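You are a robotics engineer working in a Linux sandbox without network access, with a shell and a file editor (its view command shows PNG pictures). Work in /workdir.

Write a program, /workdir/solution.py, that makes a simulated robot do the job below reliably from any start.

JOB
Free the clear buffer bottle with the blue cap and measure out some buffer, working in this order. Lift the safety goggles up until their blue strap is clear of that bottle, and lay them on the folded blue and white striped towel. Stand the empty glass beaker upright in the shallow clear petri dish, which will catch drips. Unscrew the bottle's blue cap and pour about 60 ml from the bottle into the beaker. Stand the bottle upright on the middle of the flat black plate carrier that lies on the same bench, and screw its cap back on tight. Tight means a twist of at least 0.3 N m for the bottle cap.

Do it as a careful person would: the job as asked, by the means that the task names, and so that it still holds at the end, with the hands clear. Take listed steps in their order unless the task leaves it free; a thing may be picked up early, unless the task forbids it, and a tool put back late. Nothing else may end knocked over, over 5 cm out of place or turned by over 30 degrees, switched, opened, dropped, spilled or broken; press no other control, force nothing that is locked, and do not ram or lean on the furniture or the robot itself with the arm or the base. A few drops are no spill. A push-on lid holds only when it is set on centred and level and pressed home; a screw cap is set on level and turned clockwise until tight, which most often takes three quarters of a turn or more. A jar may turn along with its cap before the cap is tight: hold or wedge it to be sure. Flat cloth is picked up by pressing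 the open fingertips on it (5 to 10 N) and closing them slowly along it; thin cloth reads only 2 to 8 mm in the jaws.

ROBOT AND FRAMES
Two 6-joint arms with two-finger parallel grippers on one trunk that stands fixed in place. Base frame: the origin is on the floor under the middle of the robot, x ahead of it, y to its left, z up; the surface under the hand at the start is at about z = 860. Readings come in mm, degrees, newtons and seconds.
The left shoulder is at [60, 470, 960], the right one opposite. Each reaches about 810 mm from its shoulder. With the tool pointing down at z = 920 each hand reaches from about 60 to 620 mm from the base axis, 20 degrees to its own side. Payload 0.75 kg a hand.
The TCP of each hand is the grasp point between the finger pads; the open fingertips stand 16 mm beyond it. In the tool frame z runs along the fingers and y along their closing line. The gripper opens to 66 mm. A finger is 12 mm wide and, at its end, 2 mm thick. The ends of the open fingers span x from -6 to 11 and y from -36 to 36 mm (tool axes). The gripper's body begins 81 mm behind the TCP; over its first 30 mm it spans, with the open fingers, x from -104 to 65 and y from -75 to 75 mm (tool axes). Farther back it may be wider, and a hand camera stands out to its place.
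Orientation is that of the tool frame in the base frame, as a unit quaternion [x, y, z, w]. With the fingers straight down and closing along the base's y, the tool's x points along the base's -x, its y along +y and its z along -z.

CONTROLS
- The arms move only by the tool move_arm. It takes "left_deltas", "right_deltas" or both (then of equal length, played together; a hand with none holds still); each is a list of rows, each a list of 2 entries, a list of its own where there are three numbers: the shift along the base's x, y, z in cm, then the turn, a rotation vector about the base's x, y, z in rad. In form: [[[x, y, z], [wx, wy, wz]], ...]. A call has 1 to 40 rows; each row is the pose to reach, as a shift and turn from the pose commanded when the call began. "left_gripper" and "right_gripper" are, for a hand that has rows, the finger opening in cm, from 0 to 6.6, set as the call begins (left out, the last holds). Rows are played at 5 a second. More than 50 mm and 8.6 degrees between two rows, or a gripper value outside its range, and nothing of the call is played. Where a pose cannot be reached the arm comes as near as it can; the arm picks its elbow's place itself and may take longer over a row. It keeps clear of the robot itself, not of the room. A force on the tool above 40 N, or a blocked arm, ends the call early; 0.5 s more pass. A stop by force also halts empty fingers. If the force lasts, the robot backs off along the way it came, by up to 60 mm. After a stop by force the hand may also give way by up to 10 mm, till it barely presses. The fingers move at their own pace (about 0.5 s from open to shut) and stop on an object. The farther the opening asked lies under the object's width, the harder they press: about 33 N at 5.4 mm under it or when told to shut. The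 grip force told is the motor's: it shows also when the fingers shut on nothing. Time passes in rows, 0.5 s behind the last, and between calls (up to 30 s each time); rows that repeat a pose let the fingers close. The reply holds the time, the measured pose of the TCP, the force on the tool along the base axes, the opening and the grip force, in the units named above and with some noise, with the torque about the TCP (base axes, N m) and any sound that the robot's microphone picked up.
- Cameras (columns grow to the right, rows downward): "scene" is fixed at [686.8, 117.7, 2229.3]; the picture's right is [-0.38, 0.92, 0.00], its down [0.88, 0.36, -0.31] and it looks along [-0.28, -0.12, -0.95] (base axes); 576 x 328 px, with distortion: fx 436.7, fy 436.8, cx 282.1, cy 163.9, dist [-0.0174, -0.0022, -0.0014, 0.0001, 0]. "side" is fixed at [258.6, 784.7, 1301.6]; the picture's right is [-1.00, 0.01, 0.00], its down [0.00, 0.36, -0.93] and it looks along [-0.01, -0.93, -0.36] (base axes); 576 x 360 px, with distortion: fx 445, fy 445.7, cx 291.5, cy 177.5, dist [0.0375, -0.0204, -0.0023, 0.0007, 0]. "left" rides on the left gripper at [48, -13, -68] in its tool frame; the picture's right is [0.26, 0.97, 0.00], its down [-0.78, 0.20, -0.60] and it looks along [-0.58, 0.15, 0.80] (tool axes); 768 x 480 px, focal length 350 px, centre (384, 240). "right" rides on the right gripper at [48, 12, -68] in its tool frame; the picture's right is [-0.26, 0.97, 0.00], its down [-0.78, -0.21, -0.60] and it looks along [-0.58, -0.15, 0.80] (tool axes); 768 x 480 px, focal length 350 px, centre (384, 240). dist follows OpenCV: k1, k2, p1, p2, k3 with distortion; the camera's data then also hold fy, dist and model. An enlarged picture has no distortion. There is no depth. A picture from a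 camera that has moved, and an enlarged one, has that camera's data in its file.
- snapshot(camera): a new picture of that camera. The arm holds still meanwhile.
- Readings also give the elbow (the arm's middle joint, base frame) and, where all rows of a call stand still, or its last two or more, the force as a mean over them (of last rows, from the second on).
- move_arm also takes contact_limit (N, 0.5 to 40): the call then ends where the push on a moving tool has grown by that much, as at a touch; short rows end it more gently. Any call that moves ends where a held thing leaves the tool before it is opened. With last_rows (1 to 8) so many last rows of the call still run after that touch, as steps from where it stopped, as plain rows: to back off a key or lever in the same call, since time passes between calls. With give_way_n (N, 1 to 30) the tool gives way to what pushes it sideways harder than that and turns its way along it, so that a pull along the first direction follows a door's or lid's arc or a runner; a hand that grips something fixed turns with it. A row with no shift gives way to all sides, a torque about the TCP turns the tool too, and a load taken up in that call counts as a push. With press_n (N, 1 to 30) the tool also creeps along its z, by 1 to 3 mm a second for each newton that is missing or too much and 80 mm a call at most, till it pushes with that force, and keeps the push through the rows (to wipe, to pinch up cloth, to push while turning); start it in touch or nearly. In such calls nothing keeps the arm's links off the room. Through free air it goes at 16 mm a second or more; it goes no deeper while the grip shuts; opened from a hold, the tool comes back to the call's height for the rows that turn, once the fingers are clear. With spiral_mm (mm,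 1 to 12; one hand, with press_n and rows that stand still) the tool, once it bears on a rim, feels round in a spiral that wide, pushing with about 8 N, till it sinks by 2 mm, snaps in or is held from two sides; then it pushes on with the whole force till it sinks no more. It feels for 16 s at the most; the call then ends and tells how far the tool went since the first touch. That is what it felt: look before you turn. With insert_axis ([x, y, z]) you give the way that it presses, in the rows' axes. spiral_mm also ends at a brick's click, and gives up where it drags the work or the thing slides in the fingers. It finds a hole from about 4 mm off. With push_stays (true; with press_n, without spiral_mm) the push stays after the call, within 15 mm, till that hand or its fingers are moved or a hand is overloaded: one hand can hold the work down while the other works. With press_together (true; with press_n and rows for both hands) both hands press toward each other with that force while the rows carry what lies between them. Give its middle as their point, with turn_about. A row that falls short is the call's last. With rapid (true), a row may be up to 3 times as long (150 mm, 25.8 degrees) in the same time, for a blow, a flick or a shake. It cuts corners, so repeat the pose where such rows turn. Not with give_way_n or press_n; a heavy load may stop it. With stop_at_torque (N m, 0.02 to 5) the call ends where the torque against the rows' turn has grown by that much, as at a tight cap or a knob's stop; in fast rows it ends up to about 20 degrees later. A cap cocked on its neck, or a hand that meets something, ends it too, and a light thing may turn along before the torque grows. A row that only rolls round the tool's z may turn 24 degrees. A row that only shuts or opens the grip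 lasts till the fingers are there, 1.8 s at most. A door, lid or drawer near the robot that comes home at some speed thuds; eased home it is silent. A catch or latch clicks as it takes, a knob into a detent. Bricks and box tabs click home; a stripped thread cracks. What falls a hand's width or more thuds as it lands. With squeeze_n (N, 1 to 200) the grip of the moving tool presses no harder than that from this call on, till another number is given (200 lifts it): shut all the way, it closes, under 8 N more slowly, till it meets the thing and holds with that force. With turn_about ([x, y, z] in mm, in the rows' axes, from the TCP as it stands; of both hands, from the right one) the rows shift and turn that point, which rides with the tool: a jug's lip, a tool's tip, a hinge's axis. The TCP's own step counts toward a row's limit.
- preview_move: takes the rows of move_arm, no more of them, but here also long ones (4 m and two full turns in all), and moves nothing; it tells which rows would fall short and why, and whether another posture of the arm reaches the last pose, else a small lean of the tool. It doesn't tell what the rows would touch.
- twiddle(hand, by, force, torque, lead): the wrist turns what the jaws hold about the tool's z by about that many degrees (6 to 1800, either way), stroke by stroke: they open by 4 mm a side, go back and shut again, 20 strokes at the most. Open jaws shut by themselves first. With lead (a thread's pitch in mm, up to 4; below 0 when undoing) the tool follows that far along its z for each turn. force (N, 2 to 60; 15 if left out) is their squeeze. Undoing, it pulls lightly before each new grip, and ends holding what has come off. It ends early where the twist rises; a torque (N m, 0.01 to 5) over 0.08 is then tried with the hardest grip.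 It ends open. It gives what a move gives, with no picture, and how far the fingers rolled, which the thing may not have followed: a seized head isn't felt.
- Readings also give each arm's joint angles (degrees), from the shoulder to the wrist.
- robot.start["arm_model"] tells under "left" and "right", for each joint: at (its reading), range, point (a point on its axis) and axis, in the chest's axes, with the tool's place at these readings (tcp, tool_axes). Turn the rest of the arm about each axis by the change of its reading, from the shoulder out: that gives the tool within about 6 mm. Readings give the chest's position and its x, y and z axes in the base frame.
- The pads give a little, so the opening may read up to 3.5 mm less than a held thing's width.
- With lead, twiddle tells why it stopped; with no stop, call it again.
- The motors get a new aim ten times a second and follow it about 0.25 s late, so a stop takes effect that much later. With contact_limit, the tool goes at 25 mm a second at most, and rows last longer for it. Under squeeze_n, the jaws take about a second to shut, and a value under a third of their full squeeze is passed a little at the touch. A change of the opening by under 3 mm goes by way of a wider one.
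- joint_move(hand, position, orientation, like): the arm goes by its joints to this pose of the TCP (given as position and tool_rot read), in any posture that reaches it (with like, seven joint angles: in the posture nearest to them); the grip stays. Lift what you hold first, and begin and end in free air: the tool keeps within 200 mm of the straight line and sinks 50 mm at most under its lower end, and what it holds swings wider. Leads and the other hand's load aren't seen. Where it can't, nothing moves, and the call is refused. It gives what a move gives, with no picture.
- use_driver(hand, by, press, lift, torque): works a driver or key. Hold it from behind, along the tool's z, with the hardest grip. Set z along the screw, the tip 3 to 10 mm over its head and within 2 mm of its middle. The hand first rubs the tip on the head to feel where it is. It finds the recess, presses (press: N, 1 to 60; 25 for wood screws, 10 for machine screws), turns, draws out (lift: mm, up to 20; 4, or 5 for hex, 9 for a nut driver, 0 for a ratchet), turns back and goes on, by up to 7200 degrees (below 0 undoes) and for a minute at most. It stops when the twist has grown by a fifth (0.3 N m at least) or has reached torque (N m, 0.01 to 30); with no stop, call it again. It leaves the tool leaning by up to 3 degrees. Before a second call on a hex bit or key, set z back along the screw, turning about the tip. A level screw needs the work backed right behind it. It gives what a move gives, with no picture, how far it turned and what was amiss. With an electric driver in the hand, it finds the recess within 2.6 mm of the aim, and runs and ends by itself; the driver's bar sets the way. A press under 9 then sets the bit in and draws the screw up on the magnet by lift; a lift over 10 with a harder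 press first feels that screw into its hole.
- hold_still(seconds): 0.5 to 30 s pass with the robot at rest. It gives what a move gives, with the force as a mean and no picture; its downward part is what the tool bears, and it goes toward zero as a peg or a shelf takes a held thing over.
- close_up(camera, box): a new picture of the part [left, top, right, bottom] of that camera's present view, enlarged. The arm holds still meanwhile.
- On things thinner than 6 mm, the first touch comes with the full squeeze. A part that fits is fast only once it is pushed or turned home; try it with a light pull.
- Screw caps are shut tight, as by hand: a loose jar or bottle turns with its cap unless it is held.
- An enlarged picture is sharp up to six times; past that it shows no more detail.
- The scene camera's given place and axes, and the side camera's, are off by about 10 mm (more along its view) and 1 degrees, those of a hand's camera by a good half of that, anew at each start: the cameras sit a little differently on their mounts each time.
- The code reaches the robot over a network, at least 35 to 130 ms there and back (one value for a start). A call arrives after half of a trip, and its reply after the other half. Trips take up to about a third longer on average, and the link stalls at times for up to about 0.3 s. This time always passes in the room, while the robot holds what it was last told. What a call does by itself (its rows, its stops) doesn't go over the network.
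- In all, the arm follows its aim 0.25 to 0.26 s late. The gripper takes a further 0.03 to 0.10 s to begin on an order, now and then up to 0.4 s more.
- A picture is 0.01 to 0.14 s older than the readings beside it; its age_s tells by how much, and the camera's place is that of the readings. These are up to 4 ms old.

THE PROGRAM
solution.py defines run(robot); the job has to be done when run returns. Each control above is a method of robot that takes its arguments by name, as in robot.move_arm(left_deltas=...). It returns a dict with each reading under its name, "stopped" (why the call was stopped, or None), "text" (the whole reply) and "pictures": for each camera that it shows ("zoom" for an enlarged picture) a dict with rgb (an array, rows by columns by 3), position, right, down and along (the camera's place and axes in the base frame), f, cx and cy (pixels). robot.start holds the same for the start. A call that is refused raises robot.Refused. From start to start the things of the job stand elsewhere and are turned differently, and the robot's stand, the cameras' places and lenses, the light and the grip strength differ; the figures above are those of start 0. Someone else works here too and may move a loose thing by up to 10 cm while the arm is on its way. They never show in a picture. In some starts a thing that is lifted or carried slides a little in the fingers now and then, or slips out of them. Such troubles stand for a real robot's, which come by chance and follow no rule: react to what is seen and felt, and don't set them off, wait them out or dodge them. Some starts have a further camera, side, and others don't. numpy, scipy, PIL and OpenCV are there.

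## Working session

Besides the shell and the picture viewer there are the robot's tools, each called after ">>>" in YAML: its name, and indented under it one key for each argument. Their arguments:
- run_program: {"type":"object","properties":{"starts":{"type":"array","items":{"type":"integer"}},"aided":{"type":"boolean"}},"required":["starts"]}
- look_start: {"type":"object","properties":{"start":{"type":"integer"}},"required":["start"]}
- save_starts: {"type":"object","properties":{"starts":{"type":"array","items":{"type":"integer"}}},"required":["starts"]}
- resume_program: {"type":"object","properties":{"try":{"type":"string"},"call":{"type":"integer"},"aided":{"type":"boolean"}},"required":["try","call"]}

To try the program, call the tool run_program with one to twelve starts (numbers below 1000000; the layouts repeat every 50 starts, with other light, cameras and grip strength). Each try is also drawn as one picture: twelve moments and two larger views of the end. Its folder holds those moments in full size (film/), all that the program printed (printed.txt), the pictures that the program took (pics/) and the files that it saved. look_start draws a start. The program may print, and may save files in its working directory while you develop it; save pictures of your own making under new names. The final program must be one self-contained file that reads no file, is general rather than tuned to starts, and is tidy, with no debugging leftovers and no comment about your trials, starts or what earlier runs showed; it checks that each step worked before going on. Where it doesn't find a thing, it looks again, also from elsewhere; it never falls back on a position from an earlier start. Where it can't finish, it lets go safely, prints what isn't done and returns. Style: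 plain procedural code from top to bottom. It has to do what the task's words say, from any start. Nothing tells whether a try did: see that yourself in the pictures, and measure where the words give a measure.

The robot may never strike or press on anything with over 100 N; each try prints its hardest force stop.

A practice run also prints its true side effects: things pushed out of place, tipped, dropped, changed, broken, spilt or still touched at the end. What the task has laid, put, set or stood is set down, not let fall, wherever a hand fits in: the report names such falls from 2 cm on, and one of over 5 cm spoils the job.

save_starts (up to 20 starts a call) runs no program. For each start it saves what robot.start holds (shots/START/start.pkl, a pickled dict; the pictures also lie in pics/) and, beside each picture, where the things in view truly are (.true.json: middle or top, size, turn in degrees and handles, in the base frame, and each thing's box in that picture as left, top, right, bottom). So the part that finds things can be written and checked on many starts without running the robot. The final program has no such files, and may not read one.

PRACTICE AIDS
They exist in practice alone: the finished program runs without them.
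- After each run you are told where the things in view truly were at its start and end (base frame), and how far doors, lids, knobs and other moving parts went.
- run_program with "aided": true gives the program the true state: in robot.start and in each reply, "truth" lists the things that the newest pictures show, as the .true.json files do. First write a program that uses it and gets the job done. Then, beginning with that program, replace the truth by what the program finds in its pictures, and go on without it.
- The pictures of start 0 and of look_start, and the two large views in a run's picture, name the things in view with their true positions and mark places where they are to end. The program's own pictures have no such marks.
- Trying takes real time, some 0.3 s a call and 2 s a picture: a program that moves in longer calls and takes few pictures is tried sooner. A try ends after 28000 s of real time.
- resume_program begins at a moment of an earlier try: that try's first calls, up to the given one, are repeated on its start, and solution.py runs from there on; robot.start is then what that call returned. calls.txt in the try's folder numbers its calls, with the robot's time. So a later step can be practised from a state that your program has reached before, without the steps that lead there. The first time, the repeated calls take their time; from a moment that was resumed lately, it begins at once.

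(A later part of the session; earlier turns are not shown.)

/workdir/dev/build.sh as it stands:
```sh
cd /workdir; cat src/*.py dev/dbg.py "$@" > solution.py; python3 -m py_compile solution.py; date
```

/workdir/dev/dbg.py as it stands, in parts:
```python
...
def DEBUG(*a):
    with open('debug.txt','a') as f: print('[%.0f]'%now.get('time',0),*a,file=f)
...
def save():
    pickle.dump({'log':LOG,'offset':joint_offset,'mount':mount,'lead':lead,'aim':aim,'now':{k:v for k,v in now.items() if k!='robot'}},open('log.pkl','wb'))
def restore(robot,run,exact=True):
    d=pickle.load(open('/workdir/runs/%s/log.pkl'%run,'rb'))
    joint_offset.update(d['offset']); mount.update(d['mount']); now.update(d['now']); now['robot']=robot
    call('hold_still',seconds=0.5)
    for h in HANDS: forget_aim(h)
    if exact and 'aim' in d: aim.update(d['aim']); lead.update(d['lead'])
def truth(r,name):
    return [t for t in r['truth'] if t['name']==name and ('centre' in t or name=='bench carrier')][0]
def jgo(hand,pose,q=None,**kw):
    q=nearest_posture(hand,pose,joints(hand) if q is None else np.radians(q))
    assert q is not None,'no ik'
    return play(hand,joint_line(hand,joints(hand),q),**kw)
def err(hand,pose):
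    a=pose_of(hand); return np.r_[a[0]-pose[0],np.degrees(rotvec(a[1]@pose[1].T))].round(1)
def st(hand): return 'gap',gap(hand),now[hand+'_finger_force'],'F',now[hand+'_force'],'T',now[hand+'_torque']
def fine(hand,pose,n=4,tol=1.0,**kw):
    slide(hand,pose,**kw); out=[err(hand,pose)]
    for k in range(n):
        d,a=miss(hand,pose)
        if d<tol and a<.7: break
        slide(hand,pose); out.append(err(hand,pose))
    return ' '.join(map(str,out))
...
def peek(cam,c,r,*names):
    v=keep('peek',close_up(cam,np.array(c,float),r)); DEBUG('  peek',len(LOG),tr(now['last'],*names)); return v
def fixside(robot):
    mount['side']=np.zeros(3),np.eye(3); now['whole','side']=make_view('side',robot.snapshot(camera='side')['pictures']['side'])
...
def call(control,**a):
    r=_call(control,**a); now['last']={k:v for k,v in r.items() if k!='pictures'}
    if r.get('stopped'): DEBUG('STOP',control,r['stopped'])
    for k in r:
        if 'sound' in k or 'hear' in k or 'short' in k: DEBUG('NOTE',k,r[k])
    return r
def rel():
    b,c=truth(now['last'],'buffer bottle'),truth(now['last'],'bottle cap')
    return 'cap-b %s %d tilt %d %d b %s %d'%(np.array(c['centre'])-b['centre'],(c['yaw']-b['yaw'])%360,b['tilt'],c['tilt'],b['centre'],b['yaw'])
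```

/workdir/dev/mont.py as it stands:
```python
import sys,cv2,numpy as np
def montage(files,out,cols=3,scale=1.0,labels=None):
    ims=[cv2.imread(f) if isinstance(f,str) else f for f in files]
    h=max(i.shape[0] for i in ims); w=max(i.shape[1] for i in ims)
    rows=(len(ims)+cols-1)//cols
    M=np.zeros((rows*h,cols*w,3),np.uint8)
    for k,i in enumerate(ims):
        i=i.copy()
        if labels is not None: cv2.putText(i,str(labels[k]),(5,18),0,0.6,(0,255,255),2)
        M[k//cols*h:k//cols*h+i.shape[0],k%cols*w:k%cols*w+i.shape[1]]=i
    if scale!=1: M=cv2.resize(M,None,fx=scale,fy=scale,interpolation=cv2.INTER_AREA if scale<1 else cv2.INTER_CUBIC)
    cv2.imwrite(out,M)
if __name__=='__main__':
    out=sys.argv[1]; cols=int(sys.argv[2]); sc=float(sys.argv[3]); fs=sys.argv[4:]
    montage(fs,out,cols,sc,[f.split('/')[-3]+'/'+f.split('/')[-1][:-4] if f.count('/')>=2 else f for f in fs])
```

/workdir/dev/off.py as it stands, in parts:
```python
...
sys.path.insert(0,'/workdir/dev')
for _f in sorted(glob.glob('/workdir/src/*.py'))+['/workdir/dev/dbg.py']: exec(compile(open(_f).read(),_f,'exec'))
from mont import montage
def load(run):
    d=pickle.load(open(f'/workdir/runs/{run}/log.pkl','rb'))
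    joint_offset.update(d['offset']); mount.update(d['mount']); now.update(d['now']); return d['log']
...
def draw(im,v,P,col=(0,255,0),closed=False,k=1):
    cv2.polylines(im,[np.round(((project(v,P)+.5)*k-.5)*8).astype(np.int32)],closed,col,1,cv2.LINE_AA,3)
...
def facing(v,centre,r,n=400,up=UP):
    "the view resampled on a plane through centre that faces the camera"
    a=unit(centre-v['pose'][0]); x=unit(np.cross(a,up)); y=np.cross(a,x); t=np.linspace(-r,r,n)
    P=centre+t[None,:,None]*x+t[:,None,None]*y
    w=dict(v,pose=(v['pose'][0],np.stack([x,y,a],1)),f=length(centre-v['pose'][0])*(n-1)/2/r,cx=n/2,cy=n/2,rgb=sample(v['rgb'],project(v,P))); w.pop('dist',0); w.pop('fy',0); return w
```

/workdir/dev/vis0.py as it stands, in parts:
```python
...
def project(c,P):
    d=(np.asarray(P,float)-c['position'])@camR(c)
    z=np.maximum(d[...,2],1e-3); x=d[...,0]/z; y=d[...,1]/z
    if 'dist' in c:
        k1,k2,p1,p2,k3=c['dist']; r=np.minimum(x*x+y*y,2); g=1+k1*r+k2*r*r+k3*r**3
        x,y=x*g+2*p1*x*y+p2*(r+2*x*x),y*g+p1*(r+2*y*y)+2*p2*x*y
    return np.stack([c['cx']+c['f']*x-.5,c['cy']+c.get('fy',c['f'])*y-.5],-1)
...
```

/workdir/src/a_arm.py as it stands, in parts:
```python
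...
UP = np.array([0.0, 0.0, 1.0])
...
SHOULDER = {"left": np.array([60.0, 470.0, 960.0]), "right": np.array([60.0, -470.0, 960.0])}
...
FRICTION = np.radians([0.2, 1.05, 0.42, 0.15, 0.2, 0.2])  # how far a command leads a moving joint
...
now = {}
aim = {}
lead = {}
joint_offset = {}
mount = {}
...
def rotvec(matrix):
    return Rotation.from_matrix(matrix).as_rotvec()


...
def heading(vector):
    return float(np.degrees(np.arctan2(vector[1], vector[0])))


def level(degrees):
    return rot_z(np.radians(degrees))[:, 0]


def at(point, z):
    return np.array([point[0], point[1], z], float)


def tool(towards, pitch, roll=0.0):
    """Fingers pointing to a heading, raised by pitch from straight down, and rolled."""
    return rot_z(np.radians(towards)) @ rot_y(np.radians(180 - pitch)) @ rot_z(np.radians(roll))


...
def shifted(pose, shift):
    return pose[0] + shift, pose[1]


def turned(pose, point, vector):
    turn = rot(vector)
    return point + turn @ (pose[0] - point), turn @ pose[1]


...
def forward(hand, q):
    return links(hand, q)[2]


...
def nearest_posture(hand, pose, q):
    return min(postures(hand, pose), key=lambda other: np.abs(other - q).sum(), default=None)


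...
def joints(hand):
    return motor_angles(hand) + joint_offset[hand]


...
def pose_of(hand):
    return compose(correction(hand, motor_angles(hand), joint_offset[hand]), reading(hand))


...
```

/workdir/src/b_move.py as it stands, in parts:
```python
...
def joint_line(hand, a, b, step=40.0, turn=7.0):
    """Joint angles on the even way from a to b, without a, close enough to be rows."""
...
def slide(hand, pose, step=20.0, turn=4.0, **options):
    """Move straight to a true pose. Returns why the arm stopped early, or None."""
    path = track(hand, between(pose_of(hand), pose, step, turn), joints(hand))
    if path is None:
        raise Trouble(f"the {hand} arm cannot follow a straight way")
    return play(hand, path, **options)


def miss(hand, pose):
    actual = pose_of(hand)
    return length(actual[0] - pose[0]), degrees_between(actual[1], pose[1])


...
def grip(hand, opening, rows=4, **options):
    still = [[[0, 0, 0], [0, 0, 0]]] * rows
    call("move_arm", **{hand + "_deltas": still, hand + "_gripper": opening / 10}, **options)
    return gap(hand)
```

```bash
cd /workdir; python3 - <<'EOF'
import json
for t in json.load(open('/workdir/shots/22/pics/000_scene.true.json'))['things']: print(t['name'],t.get('centre',t.get('top')),t.get('size'),t.get('yaw'))
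s=open('dev/dbg.py').read()
s+='''def jac(h,q):
    p,R=forward(h,q); J=np.zeros((6,6))
    for i in range(6):
        d=np.zeros(6); d[i]=1e-5; p2,R2=forward(h,q+d); J[:3,i]=(p2-p)/1e-5/1000; J[3:,i]=rotvec(R2@R.T)/1e-5
    return J
_play=play
def play(hand,path,rest=1,**o):
    r=_play(hand,path,rest,**o); m=miss(hand,forward(hand,path[-1]))
    if m[0]>25 or m[1]>8: DEBUG('MISS',hand,m,np.degrees(path[-1]),now['last']['text'][-400:])
    return r
'''
open('dev/dbg.py','w').write(s)
EOF
cat > dev/exp11.py <<'EOF'
def run(robot):
    restore(robot,'006_start22'); fixside(robot)
    g='right'; peek('scene',[440,0,860],600)
    c=np.array(truth(now['last'],'bottle cap')['centre']); top=np.array(truth(now['last'],'bench carrier')['top'])
    hd=heading(c-SHOULDER[g]); R=tool(hd,45); Q=(c-R@[3,0,8],R)
    grip(g,60,rows=2); jgo(g,shifted(Q,60*UP-40*R[:,2]),[0,0,90,0,90,0]); fine(g,shifted(Q,-40*R[:,2]),n=1); DEBUG(fine(g,Q,step=6,n=1))
    grip(g,0,rows=6); DEBUG(st(g),rel())
    slide(g,shifted(Q,110*UP),step=12)
    hd=heading(top-SHOULDER[g]); R=tool(hd,45); Q=(at(top,1027)-R@[3,0,8],R)
    jgo(g,shifted(Q,85*UP)); fine(g,shifted(Q,15*UP),n=1); DEBUG(fine(g,shifted(Q,-4*UP),step=4,n=0),rel())
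    grip(g,60); slide(g,shifted(Q,40*UP)); c=np.array(truth(now['last'],'bottle cap')['centre']); DEBUG(rel())
    R=tool(hd,14); Q=(c-R@[2,0,10],R); slide(g,shifted(Q,25*UP-10*level(hd))); DEBUG(fine(g,Q,step=5,n=1),np.degrees(joints(g)))
    grip(g,0,rows=6); DEBUG(err(g,Q),st(g),rel()); peek('side',at(c,960),100)
    Q=pose_of(g); a=0; K=np.array([130,180,450,45,120,20.])
    for n in(0,0,5,10,15,20,25,28):
        for d in(0,8,8):
            a+=d; T=turned(Q,c,-UP*np.radians(a*(1))); q=nearest_posture(g,T,joints(g))
            push=jac(g,q).T@[0,0,-n,0,0,0]/K
            path=joint_line(g,joints(g),q,5,2); bias0=globals().setdefault('bias0',aim[g]-joints(g)-lead[g])
            aim0=aim[g].copy(); tgt=q+bias0+push+np.clip(12*(q-joints(g)),-FRICTION,FRICTION)*0
            ps=[forward(g,aim0+(tgt-aim0)*(k+1)/6) for k in range(6)]; o=forward(g,aim0)
            r=call('move_arm',right_deltas=[[((p[0]-o[0])/10).tolist(),rotvec(p[1]@o[1].T).tolist()] for p in ps]); aim[g]=tgt
            DEBUG(n,a,err(g,T),np.degrees(aim[g]-joints(g)-bias0),st(g)[3:],rel())
            if r['stopped']: return
    save()
EOF
sh dev/build.sh dev/exp11.py
```

```text
safety goggles [415.0, -100.0, 897.0] [164.0, 159.0, 76.0] -90.0
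blotting towel [366.0, -398.0, 876.0] [150.0, 156.0] 55.0
lab beaker [343.0, 169.0, 907.0] [75.0, 71.0, 95.0] 93.0
petri dish [485.0, 106.0, 864.0] [61.0, 61.0] -3.0
buffer bottle [425.0, -100.0, 934.0] [66.0, 66.0, 148.0] -90.0
bench carrier [595.0, -315.0, 884.0] [89.0, 131.0] 151.0
bottle cap [425.0, -100.0, 1003.0] [42.0, 42.0, 16.0] -90.0
petri dish [485.0, 106.0, 867.0] [88.0, 88.0, 14.0] -3.0
blotting towel [366.0, -398.0, 868.0] [158.0, 164.0, 17.0] 55.0
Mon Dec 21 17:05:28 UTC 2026
```

>>> resume_program:
  try: "006_start22"
  call: 38
  aided: true

```text
start 22: the program crashed; ended at 69 s after 3 calls; force stops 0; side effects: none; picture: runs/015_start22/film.png
truly, at the start (base frame, mm): safety goggles middle [415.0, -100.0, 897.0], turned -90.0 degrees; blotting towel top [366.0, -398.0, 876.0], turned 55.0 degrees; lab beaker middle [343.0, 169.0, 907.0], turned 93.0 degrees; petri dish top [485.0, 106.0, 864.0], turned -3.0 degrees; buffer bottle middle [425.0, -100.0, 934.0], turned -90.0 degrees; bench carrier top [595.0, -315.0, 884.0], turned 151.0 degrees; bottle cap middle [425.0, -100.0, 1003.0], turned -90.0 degrees; petri dish middle [485.0, 106.0, 867.0], turned -3.0 degrees; blotting towel middle [366.0, -398.0, 868.0], turned 55.0 degrees
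truly, at the end (base frame, mm): safety goggles middle [415.0, -100.0, 897.0], turned -90.0 degrees; blotting towel top [366.0, -398.0, 876.0], turned 55.0 degrees; lab beaker middle [343.0, 169.0, 907.0], turned 93.0 degrees; petri dish top [485.0, 106.0, 864.0], turned -3.0 degrees; buffer bottle middle [425.0, -100.0, 934.0], turned -90.0 degrees; bench carrier top [595.0, -315.0, 884.0], turned 151.0 degrees; blotting towel middle [366.0, -398.0, 868.0], turned 55.0 degrees
truly, parts that move: bench plate reader open key slides from 0 (shut) to 3 (open) mm: -0 at the start, -0 to -0 on the way, -0 at the end; dispenser wash key slides from 0 (shut) to 3 (open) mm: -0 at the start, -0 to -0 on the way, -0 at the end; dispenser fill key slides from 0 (shut) to 3 (open) mm: -0 at the start, -0 to -0 on the way, -0 at the end; bench plate reader read key slides from 0 (shut) to 3 (open) mm: -0 at the start, -0 to -0 on the way, -0 at the end; bench plate reader tray slides from 0 (shut) to 190 (open) mm: 0 at the start, 0 to 0 on the way, 0 at the end
Traceback (most recent call last):
  File "solution.py", line 567, in run
    c=np.array(truth(now['last'],'bottle cap')['centre']); top=np.array(truth(now['last'],'bench carrier')['top'])
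               ~~~~~^^^^^^^^^^^^^^^^^^^^^^^^^^
  File "solution.py", line 523, in truth
    return [t for t in r['truth'] if t['name']==name and ('centre' in t or name=='bench carrier')][0]
           ~~~~~~~~~~~~~~~~~~~~~~~~~~~~~~~~~~~~~~~~~~~~~~~~~~~~~~~~~~~~~~~~~~~~~~~~~~~~~~~~~~~~~~~^^^
IndexError: list index out of range
```

```bash
cd /workdir; cat runs/015_start22/debug.txt; python3 dev/mont.py pics/m.png 2 1 $(ls runs/015_start22/pics/*.png | tail -n 2)
```

```text
[69]   peek 1 []
```

```bash
cd /workdir; sed -i "s/peek('scene',\[440,0,860\],600)/call('snapshot',camera='side')/; s/; peek('side',at(c,960),100)/; peek('side',at(c,960),100); call('snapshot',camera='side')/; s/top=np.array(truth(now\['last'\],'bench carrier')\['top'\])/top=np.array([595,-315,884.])/" dev/exp11.py; sh dev/build.sh dev/exp11.py
```

```text
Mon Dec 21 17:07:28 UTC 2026
```

>>> resume_program:
  try: "006_start22"
  call: 38
  aided: true

```text
start 22: the program crashed; ended at 69 s after 3 calls; force stops 0; side effects: none; picture: runs/016_start22/film.png
truly, at the start (base frame, mm): safety goggles middle [415.0, -100.0, 897.0], turned -90.0 degrees; blotting towel top [366.0, -398.0, 876.0], turned 55.0 degrees; lab beaker middle [343.0, 169.0, 907.0], turned 93.0 degrees; petri dish top [485.0, 106.0, 864.0], turned -3.0 degrees; buffer bottle middle [425.0, -100.0, 934.0], turned -90.0 degrees; bench carrier top [595.0, -315.0, 884.0], turned 151.0 degrees; bottle cap middle [425.0, -100.0, 1003.0], turned -90.0 degrees; petri dish middle [485.0, 106.0, 867.0], turned -3.0 degrees; blotting towel middle [366.0, -398.0, 868.0], turned 55.0 degrees
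truly, at the end (base frame, mm): safety goggles middle [415.0, -100.0, 897.0], turned -90.0 degrees; blotting towel top [366.0, -398.0, 876.0], turned 55.0 degrees; lab beaker middle [343.0, 169.0, 907.0], turned 93.0 degrees; petri dish top [485.0, 106.0, 864.0], turned -3.0 degrees; buffer bottle middle [425.0, -100.0, 934.0], turned -90.0 degrees; bench carrier top [595.0, -315.0, 884.0], turned 151.0 degrees; sponge middle [360.0, 880.0, 876.0]; blotting towel middle [366.0, -398.0, 868.0], turned 55.0 degrees
Traceback (most recent call last):
  File "solution.py", line 567, in run
    c=np.array(truth(now['last'],'bottle cap')['centre']); top=np.array([595,-315,884.])
               ~~~~~^^^^^^^^^^^^^^^^^^^^^^^^^^
  File "solution.py", line 523, in truth
    return [t for t in r['truth'] if t['name']==name and ('centre' in t or name=='bench carrier')][0]
           ~~~~~~~~~~~~~~~~~~~~~~~~~~~~~~~~~~~~~~~~~~~~~~~~~~~~~~~~~~~~~~~~~~~~~~~~~~~~~~~~~~~~~~~^^^
IndexError: list index out of range
```

```bash
cd /workdir; cat runs/016_start22/debug.txt; python3 dev/mont.py pics/m.png 2 1 $(ls runs/016_start22/pics/*.png | tail -n 2)
```

```text
cat: runs/016_start22/debug.txt: No such file or directory
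```

```bash
cd /workdir; sed -i "s/    g='right'; call('snapshot',camera='side')/    g='right'; jgo('left',(np.array([230,400,1200.]),tool(-20,0))); call('snapshot',camera='side')/; s/^    c=np.array(truth(now\['last'\],'bottle cap')\['centre'\]); top=/    c=np.array([425,-100,1003.]); top=/" dev/exp11.py; python3 - <<'EOF'
s=open('/workdir/dev/dbg.py').read()
s=s.replace("def rel():\n","def rel():\n    try: return _rel()\n    except IndexError: return 'no truth'\ndef _rel():\n")
open('/workdir/dev/dbg.py','w').write(s)
s=open('/workdir/dev/exp11.py').read()
s=s.replace("c=np.array(truth(now['last'],'bottle cap')['centre']); DEBUG(rel())","call('snapshot',camera='right'); c=np.array(truth(now['last'],'bottle cap')['centre']); DEBUG(rel())").replace("; call('snapshot',camera='side')\n    Q=pose","; call('snapshot',camera='right')\n    Q=pose")
open('/workdir/dev/exp11.py','w').write(s)
EOF
sh dev/build.sh dev/exp11.py
```

```text
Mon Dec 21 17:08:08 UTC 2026
```

>>> resume_program:
  try: "006_start22"
  call: 38
  aided: true

```text
start 22: the program ran to its end; ended at 124 s after 35 calls; force stops 1, the hardest at 40 N; side effects: none; picture: runs/017_start22/film.png
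truly, at the start (base frame, mm): safety goggles middle [415.0, -100.0, 897.0], turned -90.0 degrees; blotting towel top [366.0, -398.0, 876.0], turned 55.0 degrees; lab beaker middle [343.0, 169.0, 907.0], turned 93.0 degrees; petri dish top [485.0, 106.0, 864.0], turned -3.0 degrees; buffer bottle middle [425.0, -100.0, 934.0], turned -90.0 degrees; bench carrier top [595.0, -315.0, 884.0], turned 151.0 degrees; bottle cap middle [425.0, -100.0, 1003.0], turned -90.0 degrees; petri dish middle [485.0, 106.0, 867.0], turned -3.0 degrees; blotting towel middle [366.0, -398.0, 868.0], turned 55.0 degrees
truly, at the end (base frame, mm): safety goggles middle [415.0, -100.0, 897.0], turned -90.0 degrees; blotting towel top [366.0, -398.0, 876.0], turned 55.0 degrees; lab beaker middle [343.0, 169.0, 907.0], turned 93.0 degrees; petri dish top [485.0, 106.0, 864.0], turned -3.0 degrees; buffer bottle middle [590.0, -308.0, 959.0], turned -166.0 degrees; bench carrier top [596.0, -315.0, 884.0], turned 151.0 degrees; bottle cap middle [591.0, -307.0, 1028.0], turned -166.0 degrees; bench plate reader open key middle [721.0, -428.0, 1042.0], slid to -0.0 (shut 0.0, open 3.0); plate carrier middle [593.0, -319.0, 875.0], turned 151.0 degrees; bench plate reader read key middle [721.0, -434.0, 945.0], slid to -0.0 (shut 0.0, open 3.0); bench plate reader tray middle [825.0, -278.0, 924.0], slid to 0.0 (shut 0.0, open 190.0); blotting towel middle [366.0, -398.0, 868.0], turned 55.0 degrees; plate lid middle [620.0, 20.0, 872.0], turned -6.0 degrees; microplate middle [620.0, 20.0, 867.0], turned -6.0 degrees; incubator door middle [778.0, -677.0, 1034.0], turned to 0.0 degrees (shut 0.0, open 115.0); microplate middle [890.0, -5.0, 1015.0], turned -90.0 degrees
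truly, parts that move: bench plate reader open key slides from 0 (shut) to 3 (open) mm: -0 at the start, -0 to -0 on the way, -0 at the end; bench plate reader read key slides from 0 (shut) to 3 (open) mm: -0 at the start, -0 to -0 on the way, -0 at the end; bench plate reader tray slides from 0 (shut) to 190 (open) mm: 0 at the start, 0 to 0 on the way, 0 at the end; incubator door turns from 0 (shut) to 115 (open) degrees: 0 at the start, 0 to 0 on the way, 0 at the end
```

```bash
cd /workdir; cat runs/017_start22/debug.txt; python3 dev/mont.py pics/m.png 2 1 $(ls runs/017_start22/pics/*.png | tail -n 2)
```

```text
[84] [ 0.8 -1.5 -1.8  0.1  0.1 -0. ] [-1.2  0.2  0.8  0.3  0.1 -0.2]
[86] ('gap', 41.3, 33.0, 'F', [1.6, 2.4, -0.9], 'T', [-0.02, -0.02, -0.02]) cap-b [-3.  3. 69.] 0 tilt 3 3 b [420.0, -95.0, 936.0] -90
[95] [-0.6 -1.7  5.5  0.3 -0.6 -0.5] cap-b [ 0.  5. 70.] 0 tilt 4 4 b [593.0, -312.0, 959.0] -119
[98] cap-b [ 0.  0. 69.] 0 tilt 0 0 b [594.0, -317.0, 958.0] -119
[103] [-0.1 -1.  14.6  0.  -1.7  0.1] [ 1.2 -3.4 14.5  0.2 -2.  -0.3] [15.77 31.07 48.05 -0.31 85.04 -0.29]
[105] [ 0.9 -7.7 14.5  0.1 -1.6 -0.8] ('gap', 38.3, 32.4, 'F', [-18.7, -8.2, 11.3], 'T', [-0.38, -0.39, -0.01]) cap-b [ 2.  1. 70.] 0 tilt 2 1 b [595.0, -315.0, 958.0] -119
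[105]   peek 1 []
[107] 0 0 [-0.1  0.4  0.2  0.1 -0.2  0. ] [-0.06  0.06 -0.18 -0.1   0.26  0.06] ('F', [17.7, 1.8, 25.9], 'T', [-0.46, 0.38, -0.03]) cap-b [ 2.  1. 70.] 0 tilt 2 1 b [595.0, -315.0, 958.0] -119
[109] 0 8 [-0.8  3.7  0.3  0.2 -0.1  0.6] [-0.27 -0.04 -0.12 -0.28  0.23  0.31] ('F', [3.3, -1.5, 17.8], 'T', [-0.02, 0.05, 0.08]) cap-b [ 1.  1. 70.] 0 tilt 1 1 b [594.0, -312.0, 958.0] -127
[111] 0 16 [-2.   6.2 -0.1  0.4 -0.1  0.8] [-0.48  0.23 -0.58 -0.51  0.5   0.21] ('F', [0.1, -1.9, 15.1], 'T', [0.13, -0.19, 0.16]) cap-b [ 0.  0. 70.] 0 tilt 0 0 b [593.0, -309.0, 958.0] -134
[113] 0 16 [-2.1  6.3 -0.1  0.4 -0.1  0.7] [-0.58  0.23 -0.58 -0.41  0.5   0.01] ('F', [-1.5, -3.2, 13.0], 'T', [0.09, -0.11, 0.1]) cap-b [ 0.  0. 69.] 359 tilt 0 0 b [593.0, -309.0, 958.0] -134
[115] 0 24 [-2.   6.1 -0.1  0.6  0.   1.1] [-0.43  0.08 -0.19 -0.7   0.28  0.61] ('F', [-4.1, -3.2, 11.5], 'T', [0.0, 0.02, 0.22]) cap-b [ 0.  0. 69.] 0 tilt 0 0 b [592.0, -309.0, 958.0] -142
[116] 0 32 [-1.7  5.4 -0.1  0.6  0.1  1.2] [-0.32  0.12 -0.27 -0.82  0.36  0.72] ('F', [-10.1, -5.5, 9.3], 'T', [0.04, -0.16, 0.26]) cap-b [ 0.  0. 69.] 0 tilt 0 0 b [591.0, -310.0, 958.0] -150
[118] 5 32 [-1.9  5.7 -0.2  0.4  0.   0.8] [-0.42  0.99 -0.16 -0.32  0.46  0.32] ('F', [-4.9, -3.5, 17.5], 'T', [-0.15, 0.25, 0.02]) cap-b [ 0.  0. 69.] 0 tilt 0 0 b [591.0, -310.0, 958.0] -150
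[120] 5 40 [-2.4  5.2 -0.2  0.6  0.2  1.4] [-0.28  1.35 -0.59 -0.59  0.7   0.82] ('F', [-16.3, -8.4, 11.0], 'T', [0.13, -0.2, 0.27]) cap-b [ 0.  0. 69.] 359 tilt 0 0 b [589.0, -310.0, 958.0] -157
[122] 5 48 [-2.1  5.9 -0.2  0.7  0.3  1.6] [-0.23  1.07 -0.09 -0.75  0.25  1.14] ('F', [-24.6, -10.9, 7.0], 'T', [0.18, -0.25, 0.29]) cap-b [ 0.  0. 69.] 0 tilt 0 0 b [588.0, -309.0, 958.0] -165
[124] STOP move_arm stopped in row 6 (right hand): the force on the tool passed its limit at 40 N (the readings are from after the stop); the commanded pose is now the measured one
[124] 10 48 [-2.   5.2  1.9  0.4 -0.   0.9] [-0.33  1.94  0.51 -0.08  0.13  0.54] ('F', [-11.6, -4.5, -5.0], 'T', [0.13, -0.24, 0.05]) cap-b [ 1.  1. 69.] 0 tilt 1 1 b [590.0, -308.0, 959.0] -166
```

```bash
cd /workdir; python3 dev/mont.py pics/m.png 2 1 $(ls runs/017_start22/pics/*.png | tail -n 4)
```

```text
(no output)
```

View /workdir/pics/m.png

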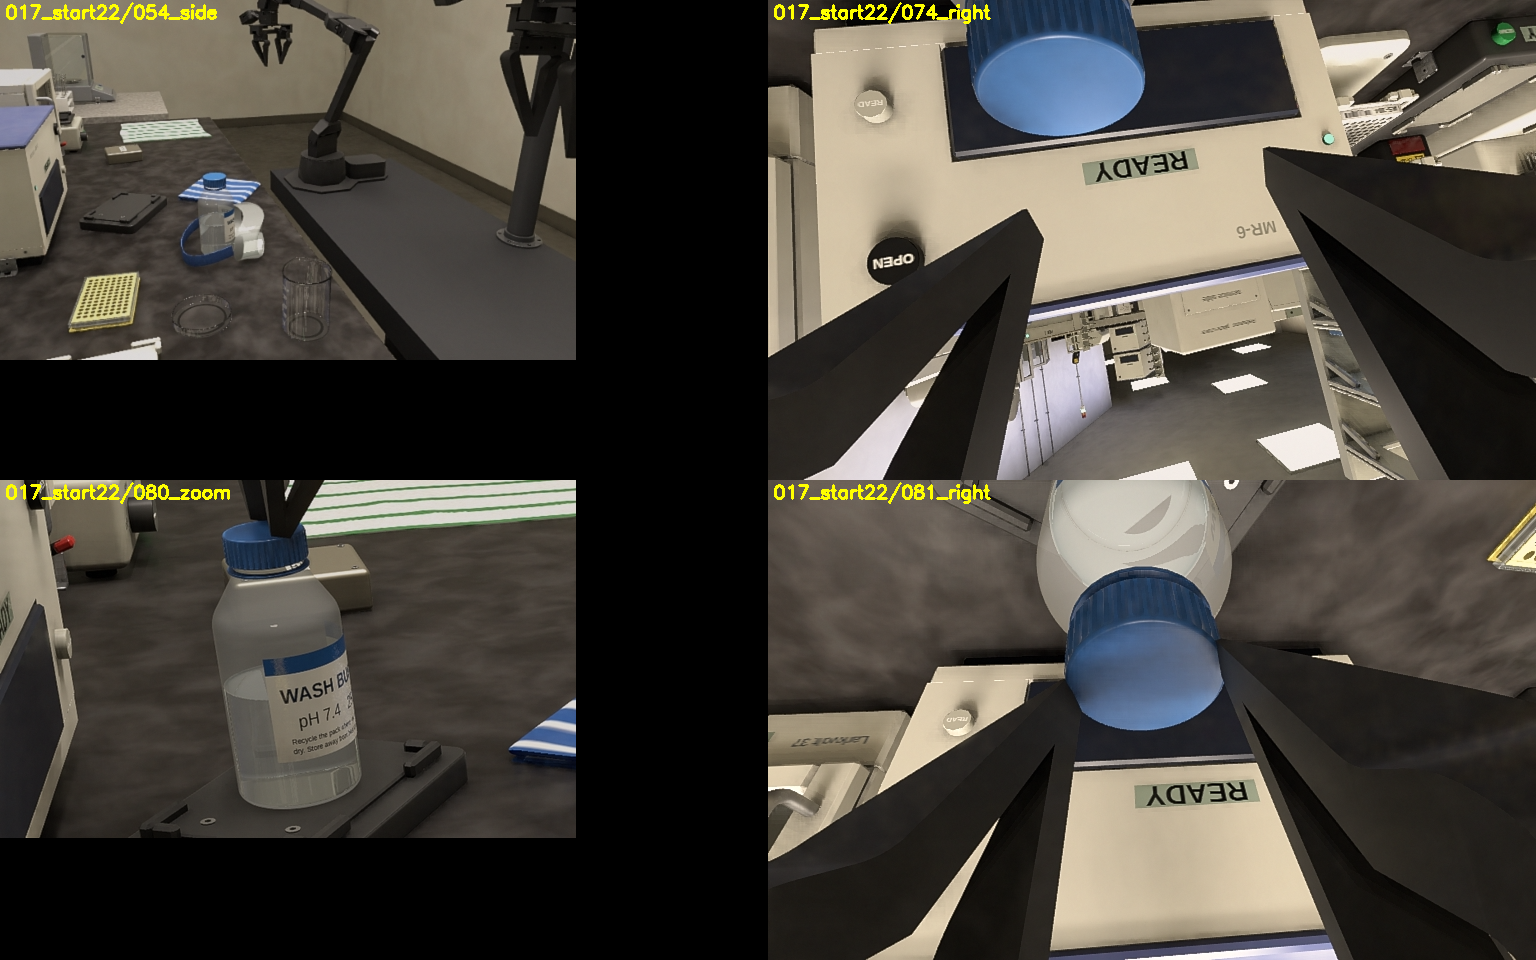

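View /workdir/runs/017_start22/film.png

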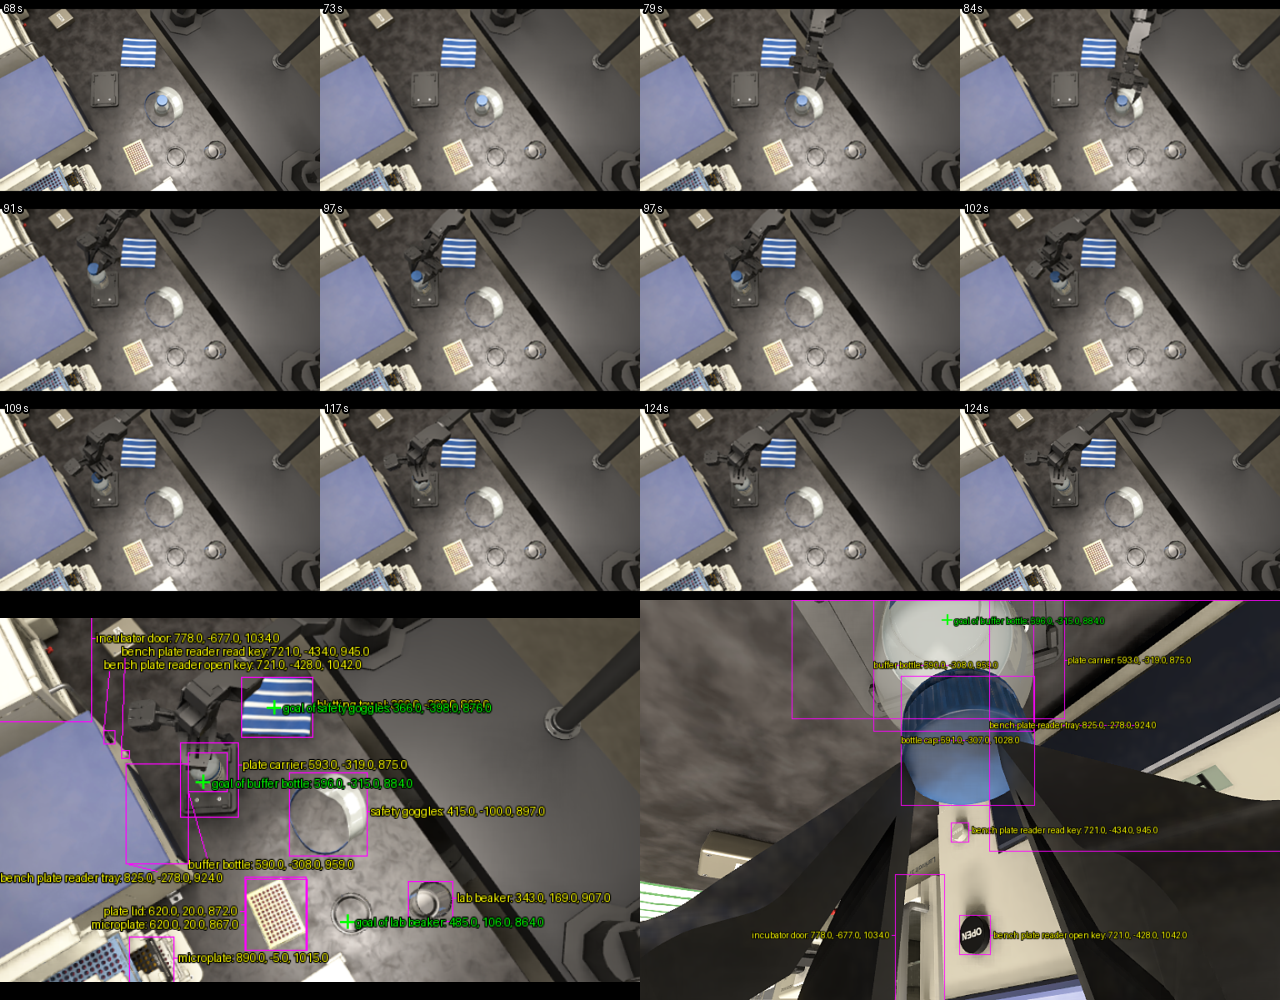

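```bash
cd /workdir; cat runs/006_start22/printed.txt | tail -12; cat > dev/chk0.py <<'EOF'
from dev.off import *
def things(s):
    out={}
    for c in('side','scene'):
        for t in json.load(open(f'/workdir/shots/{s}/pics/000_{c}.true.json'))['things']: out[t['name']+('' if 'centre' in t else ' top')]=t
    return out
def circle(c,r,n=60): a=np.linspace(0,2*np.pi,n); return np.asarray(c,float)+r*np.stack([np.cos(a),np.sin(a),0*a],1)
if __name__=='__main__':
  for s in(2,5,22):
    V=dict(load(f'006_start{s}'))['views']; T=things(s); c=np.array(T['bottle cap']['centre']); ims=[]
    print(s,{k:np.degrees(v).round(2) for k,v in joint_offset.items()},mount['scene'][0],np.degrees(rotvec(mount['scene'][1])))
    for v in V:
        fix(v); p=project(v,c)
        if 30<p[0]<v['rgb'].shape[1]-30 and 30<p[1]<v['rgb'].shape[0]-30:
            w=facing(v,c,50,200); im=bgr(w); draw(im,w,circle(c+[0,0,8],21)); cv2.putText(im,v['camera'],(2,12),0,.5,(0,255,255)); ims.append(im)
    montage(ims,f'pics/c{s}.png',9)
  cv2.imwrite('pics/m.png',np.vstack([cv2.imread(f'pics/c{s}.png') for s in(2,5,22)]))
EOF
python3 -m dev.chk0
```

```text
[53] right [ 73.  13.  80. -33.  64. -94.] (11.614645926587698, 2.300636890759492)
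[56] right [  20.  -12.  109.   42.   61. -167.] (11.00227249253539, 2.079267676816377)
[60] right [ 58. -28. 123. -40.  75. -62.] (6.2361847310675405, 1.748479581312753)
[63] right [ 12.  -6.  92.  -1.  95. -57.] (3.4957116585896513, 1.0015343198172046)
[68] cal 2.5 32 1239 [1.35 2.09 3.22] [ -0.74  -0.25   0.29  -0.81  -4.33   1.76  -4.72  -7.4    8.07  -0.37   0.13   0.59  -0.88  -0.2    0.51  -0.21  -0.51  -2.97   0.87  -2.02   4.76   0.11  -0.38   0.92 -14.67  -6.07 -14.09  -0.7   -0.1    1.57]
[68] cal 2.5 20 2046 [1.19 1.88 2.67] [ -0.69  -0.43   0.39  -0.88  -4.34   2.57  -5.2   -6.98   9.14  -0.27   0.56   0.03  -0.9   -0.22   0.53  -0.21  -0.55  -2.66   0.86  -2.16   5.1    0.11  -0.21   0.65 -23.26  -3.96 -16.62  -0.59   0.34   1.57]
[68] cal 1.5 6 6224 [1.02 1.63 2.33] [ -0.72  -0.39   0.29  -0.87  -4.29   2.41  -5.05  -7.     9.41  -0.28   0.45   0.17  -0.92  -0.32   0.64  -0.21  -0.56  -2.69   0.99  -2.12   5.35   0.12  -0.25   0.71 -23.38  -7.61 -16.25  -0.74   0.35   1.59]
[68] cal 1.5 4 6162 [1.   1.61 2.28] [ -0.73  -0.37   0.25  -0.87  -4.27   2.36  -5.    -7.02   9.44  -0.28   0.41   0.22  -0.93  -0.33   0.65  -0.21  -0.56  -2.69   1.02  -2.12   5.36   0.12  -0.25   0.7  -23.35  -7.06 -16.1   -0.71   0.35   1.59]
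[68] shared [np.int64(2322), np.int64(343), np.int64(698)] {'left': array([[266.1 , 156.2 ],
       [532.65, 218.46]]), 'right': array([[247.38, 211.37],
       [507.97, 144.73]])}
True 164.20471453666687
2 {'left': array([ 0.24, -0.16,  0.31, -1.05,  0.07, -0.63]), 'right': array([ 0.39,  0.42, -0.69, -1.58,  1.82, -4.36])} [4.16 4.61 6.99] [0.57 0.79 0.09]
5 {'left': array([ 1.19,  0.03, -0.37, -3.67,  0.02, -1.44]), 'right': array([ 1.38,  0.17, -0.17, -4.39, -0.61, -5.74])} [-7.37  6.8  -5.17] [-0.25  0.49  0.48]
22 {'left': array([-0.73, -0.37,  0.25, -0.87, -4.27,  2.36]), 'right': array([-0.93, -0.33,  0.65, -0.21, -0.56, -2.69])} [-23.35  -7.06 -16.1 ] [-0.71  0.35  1.59]
```

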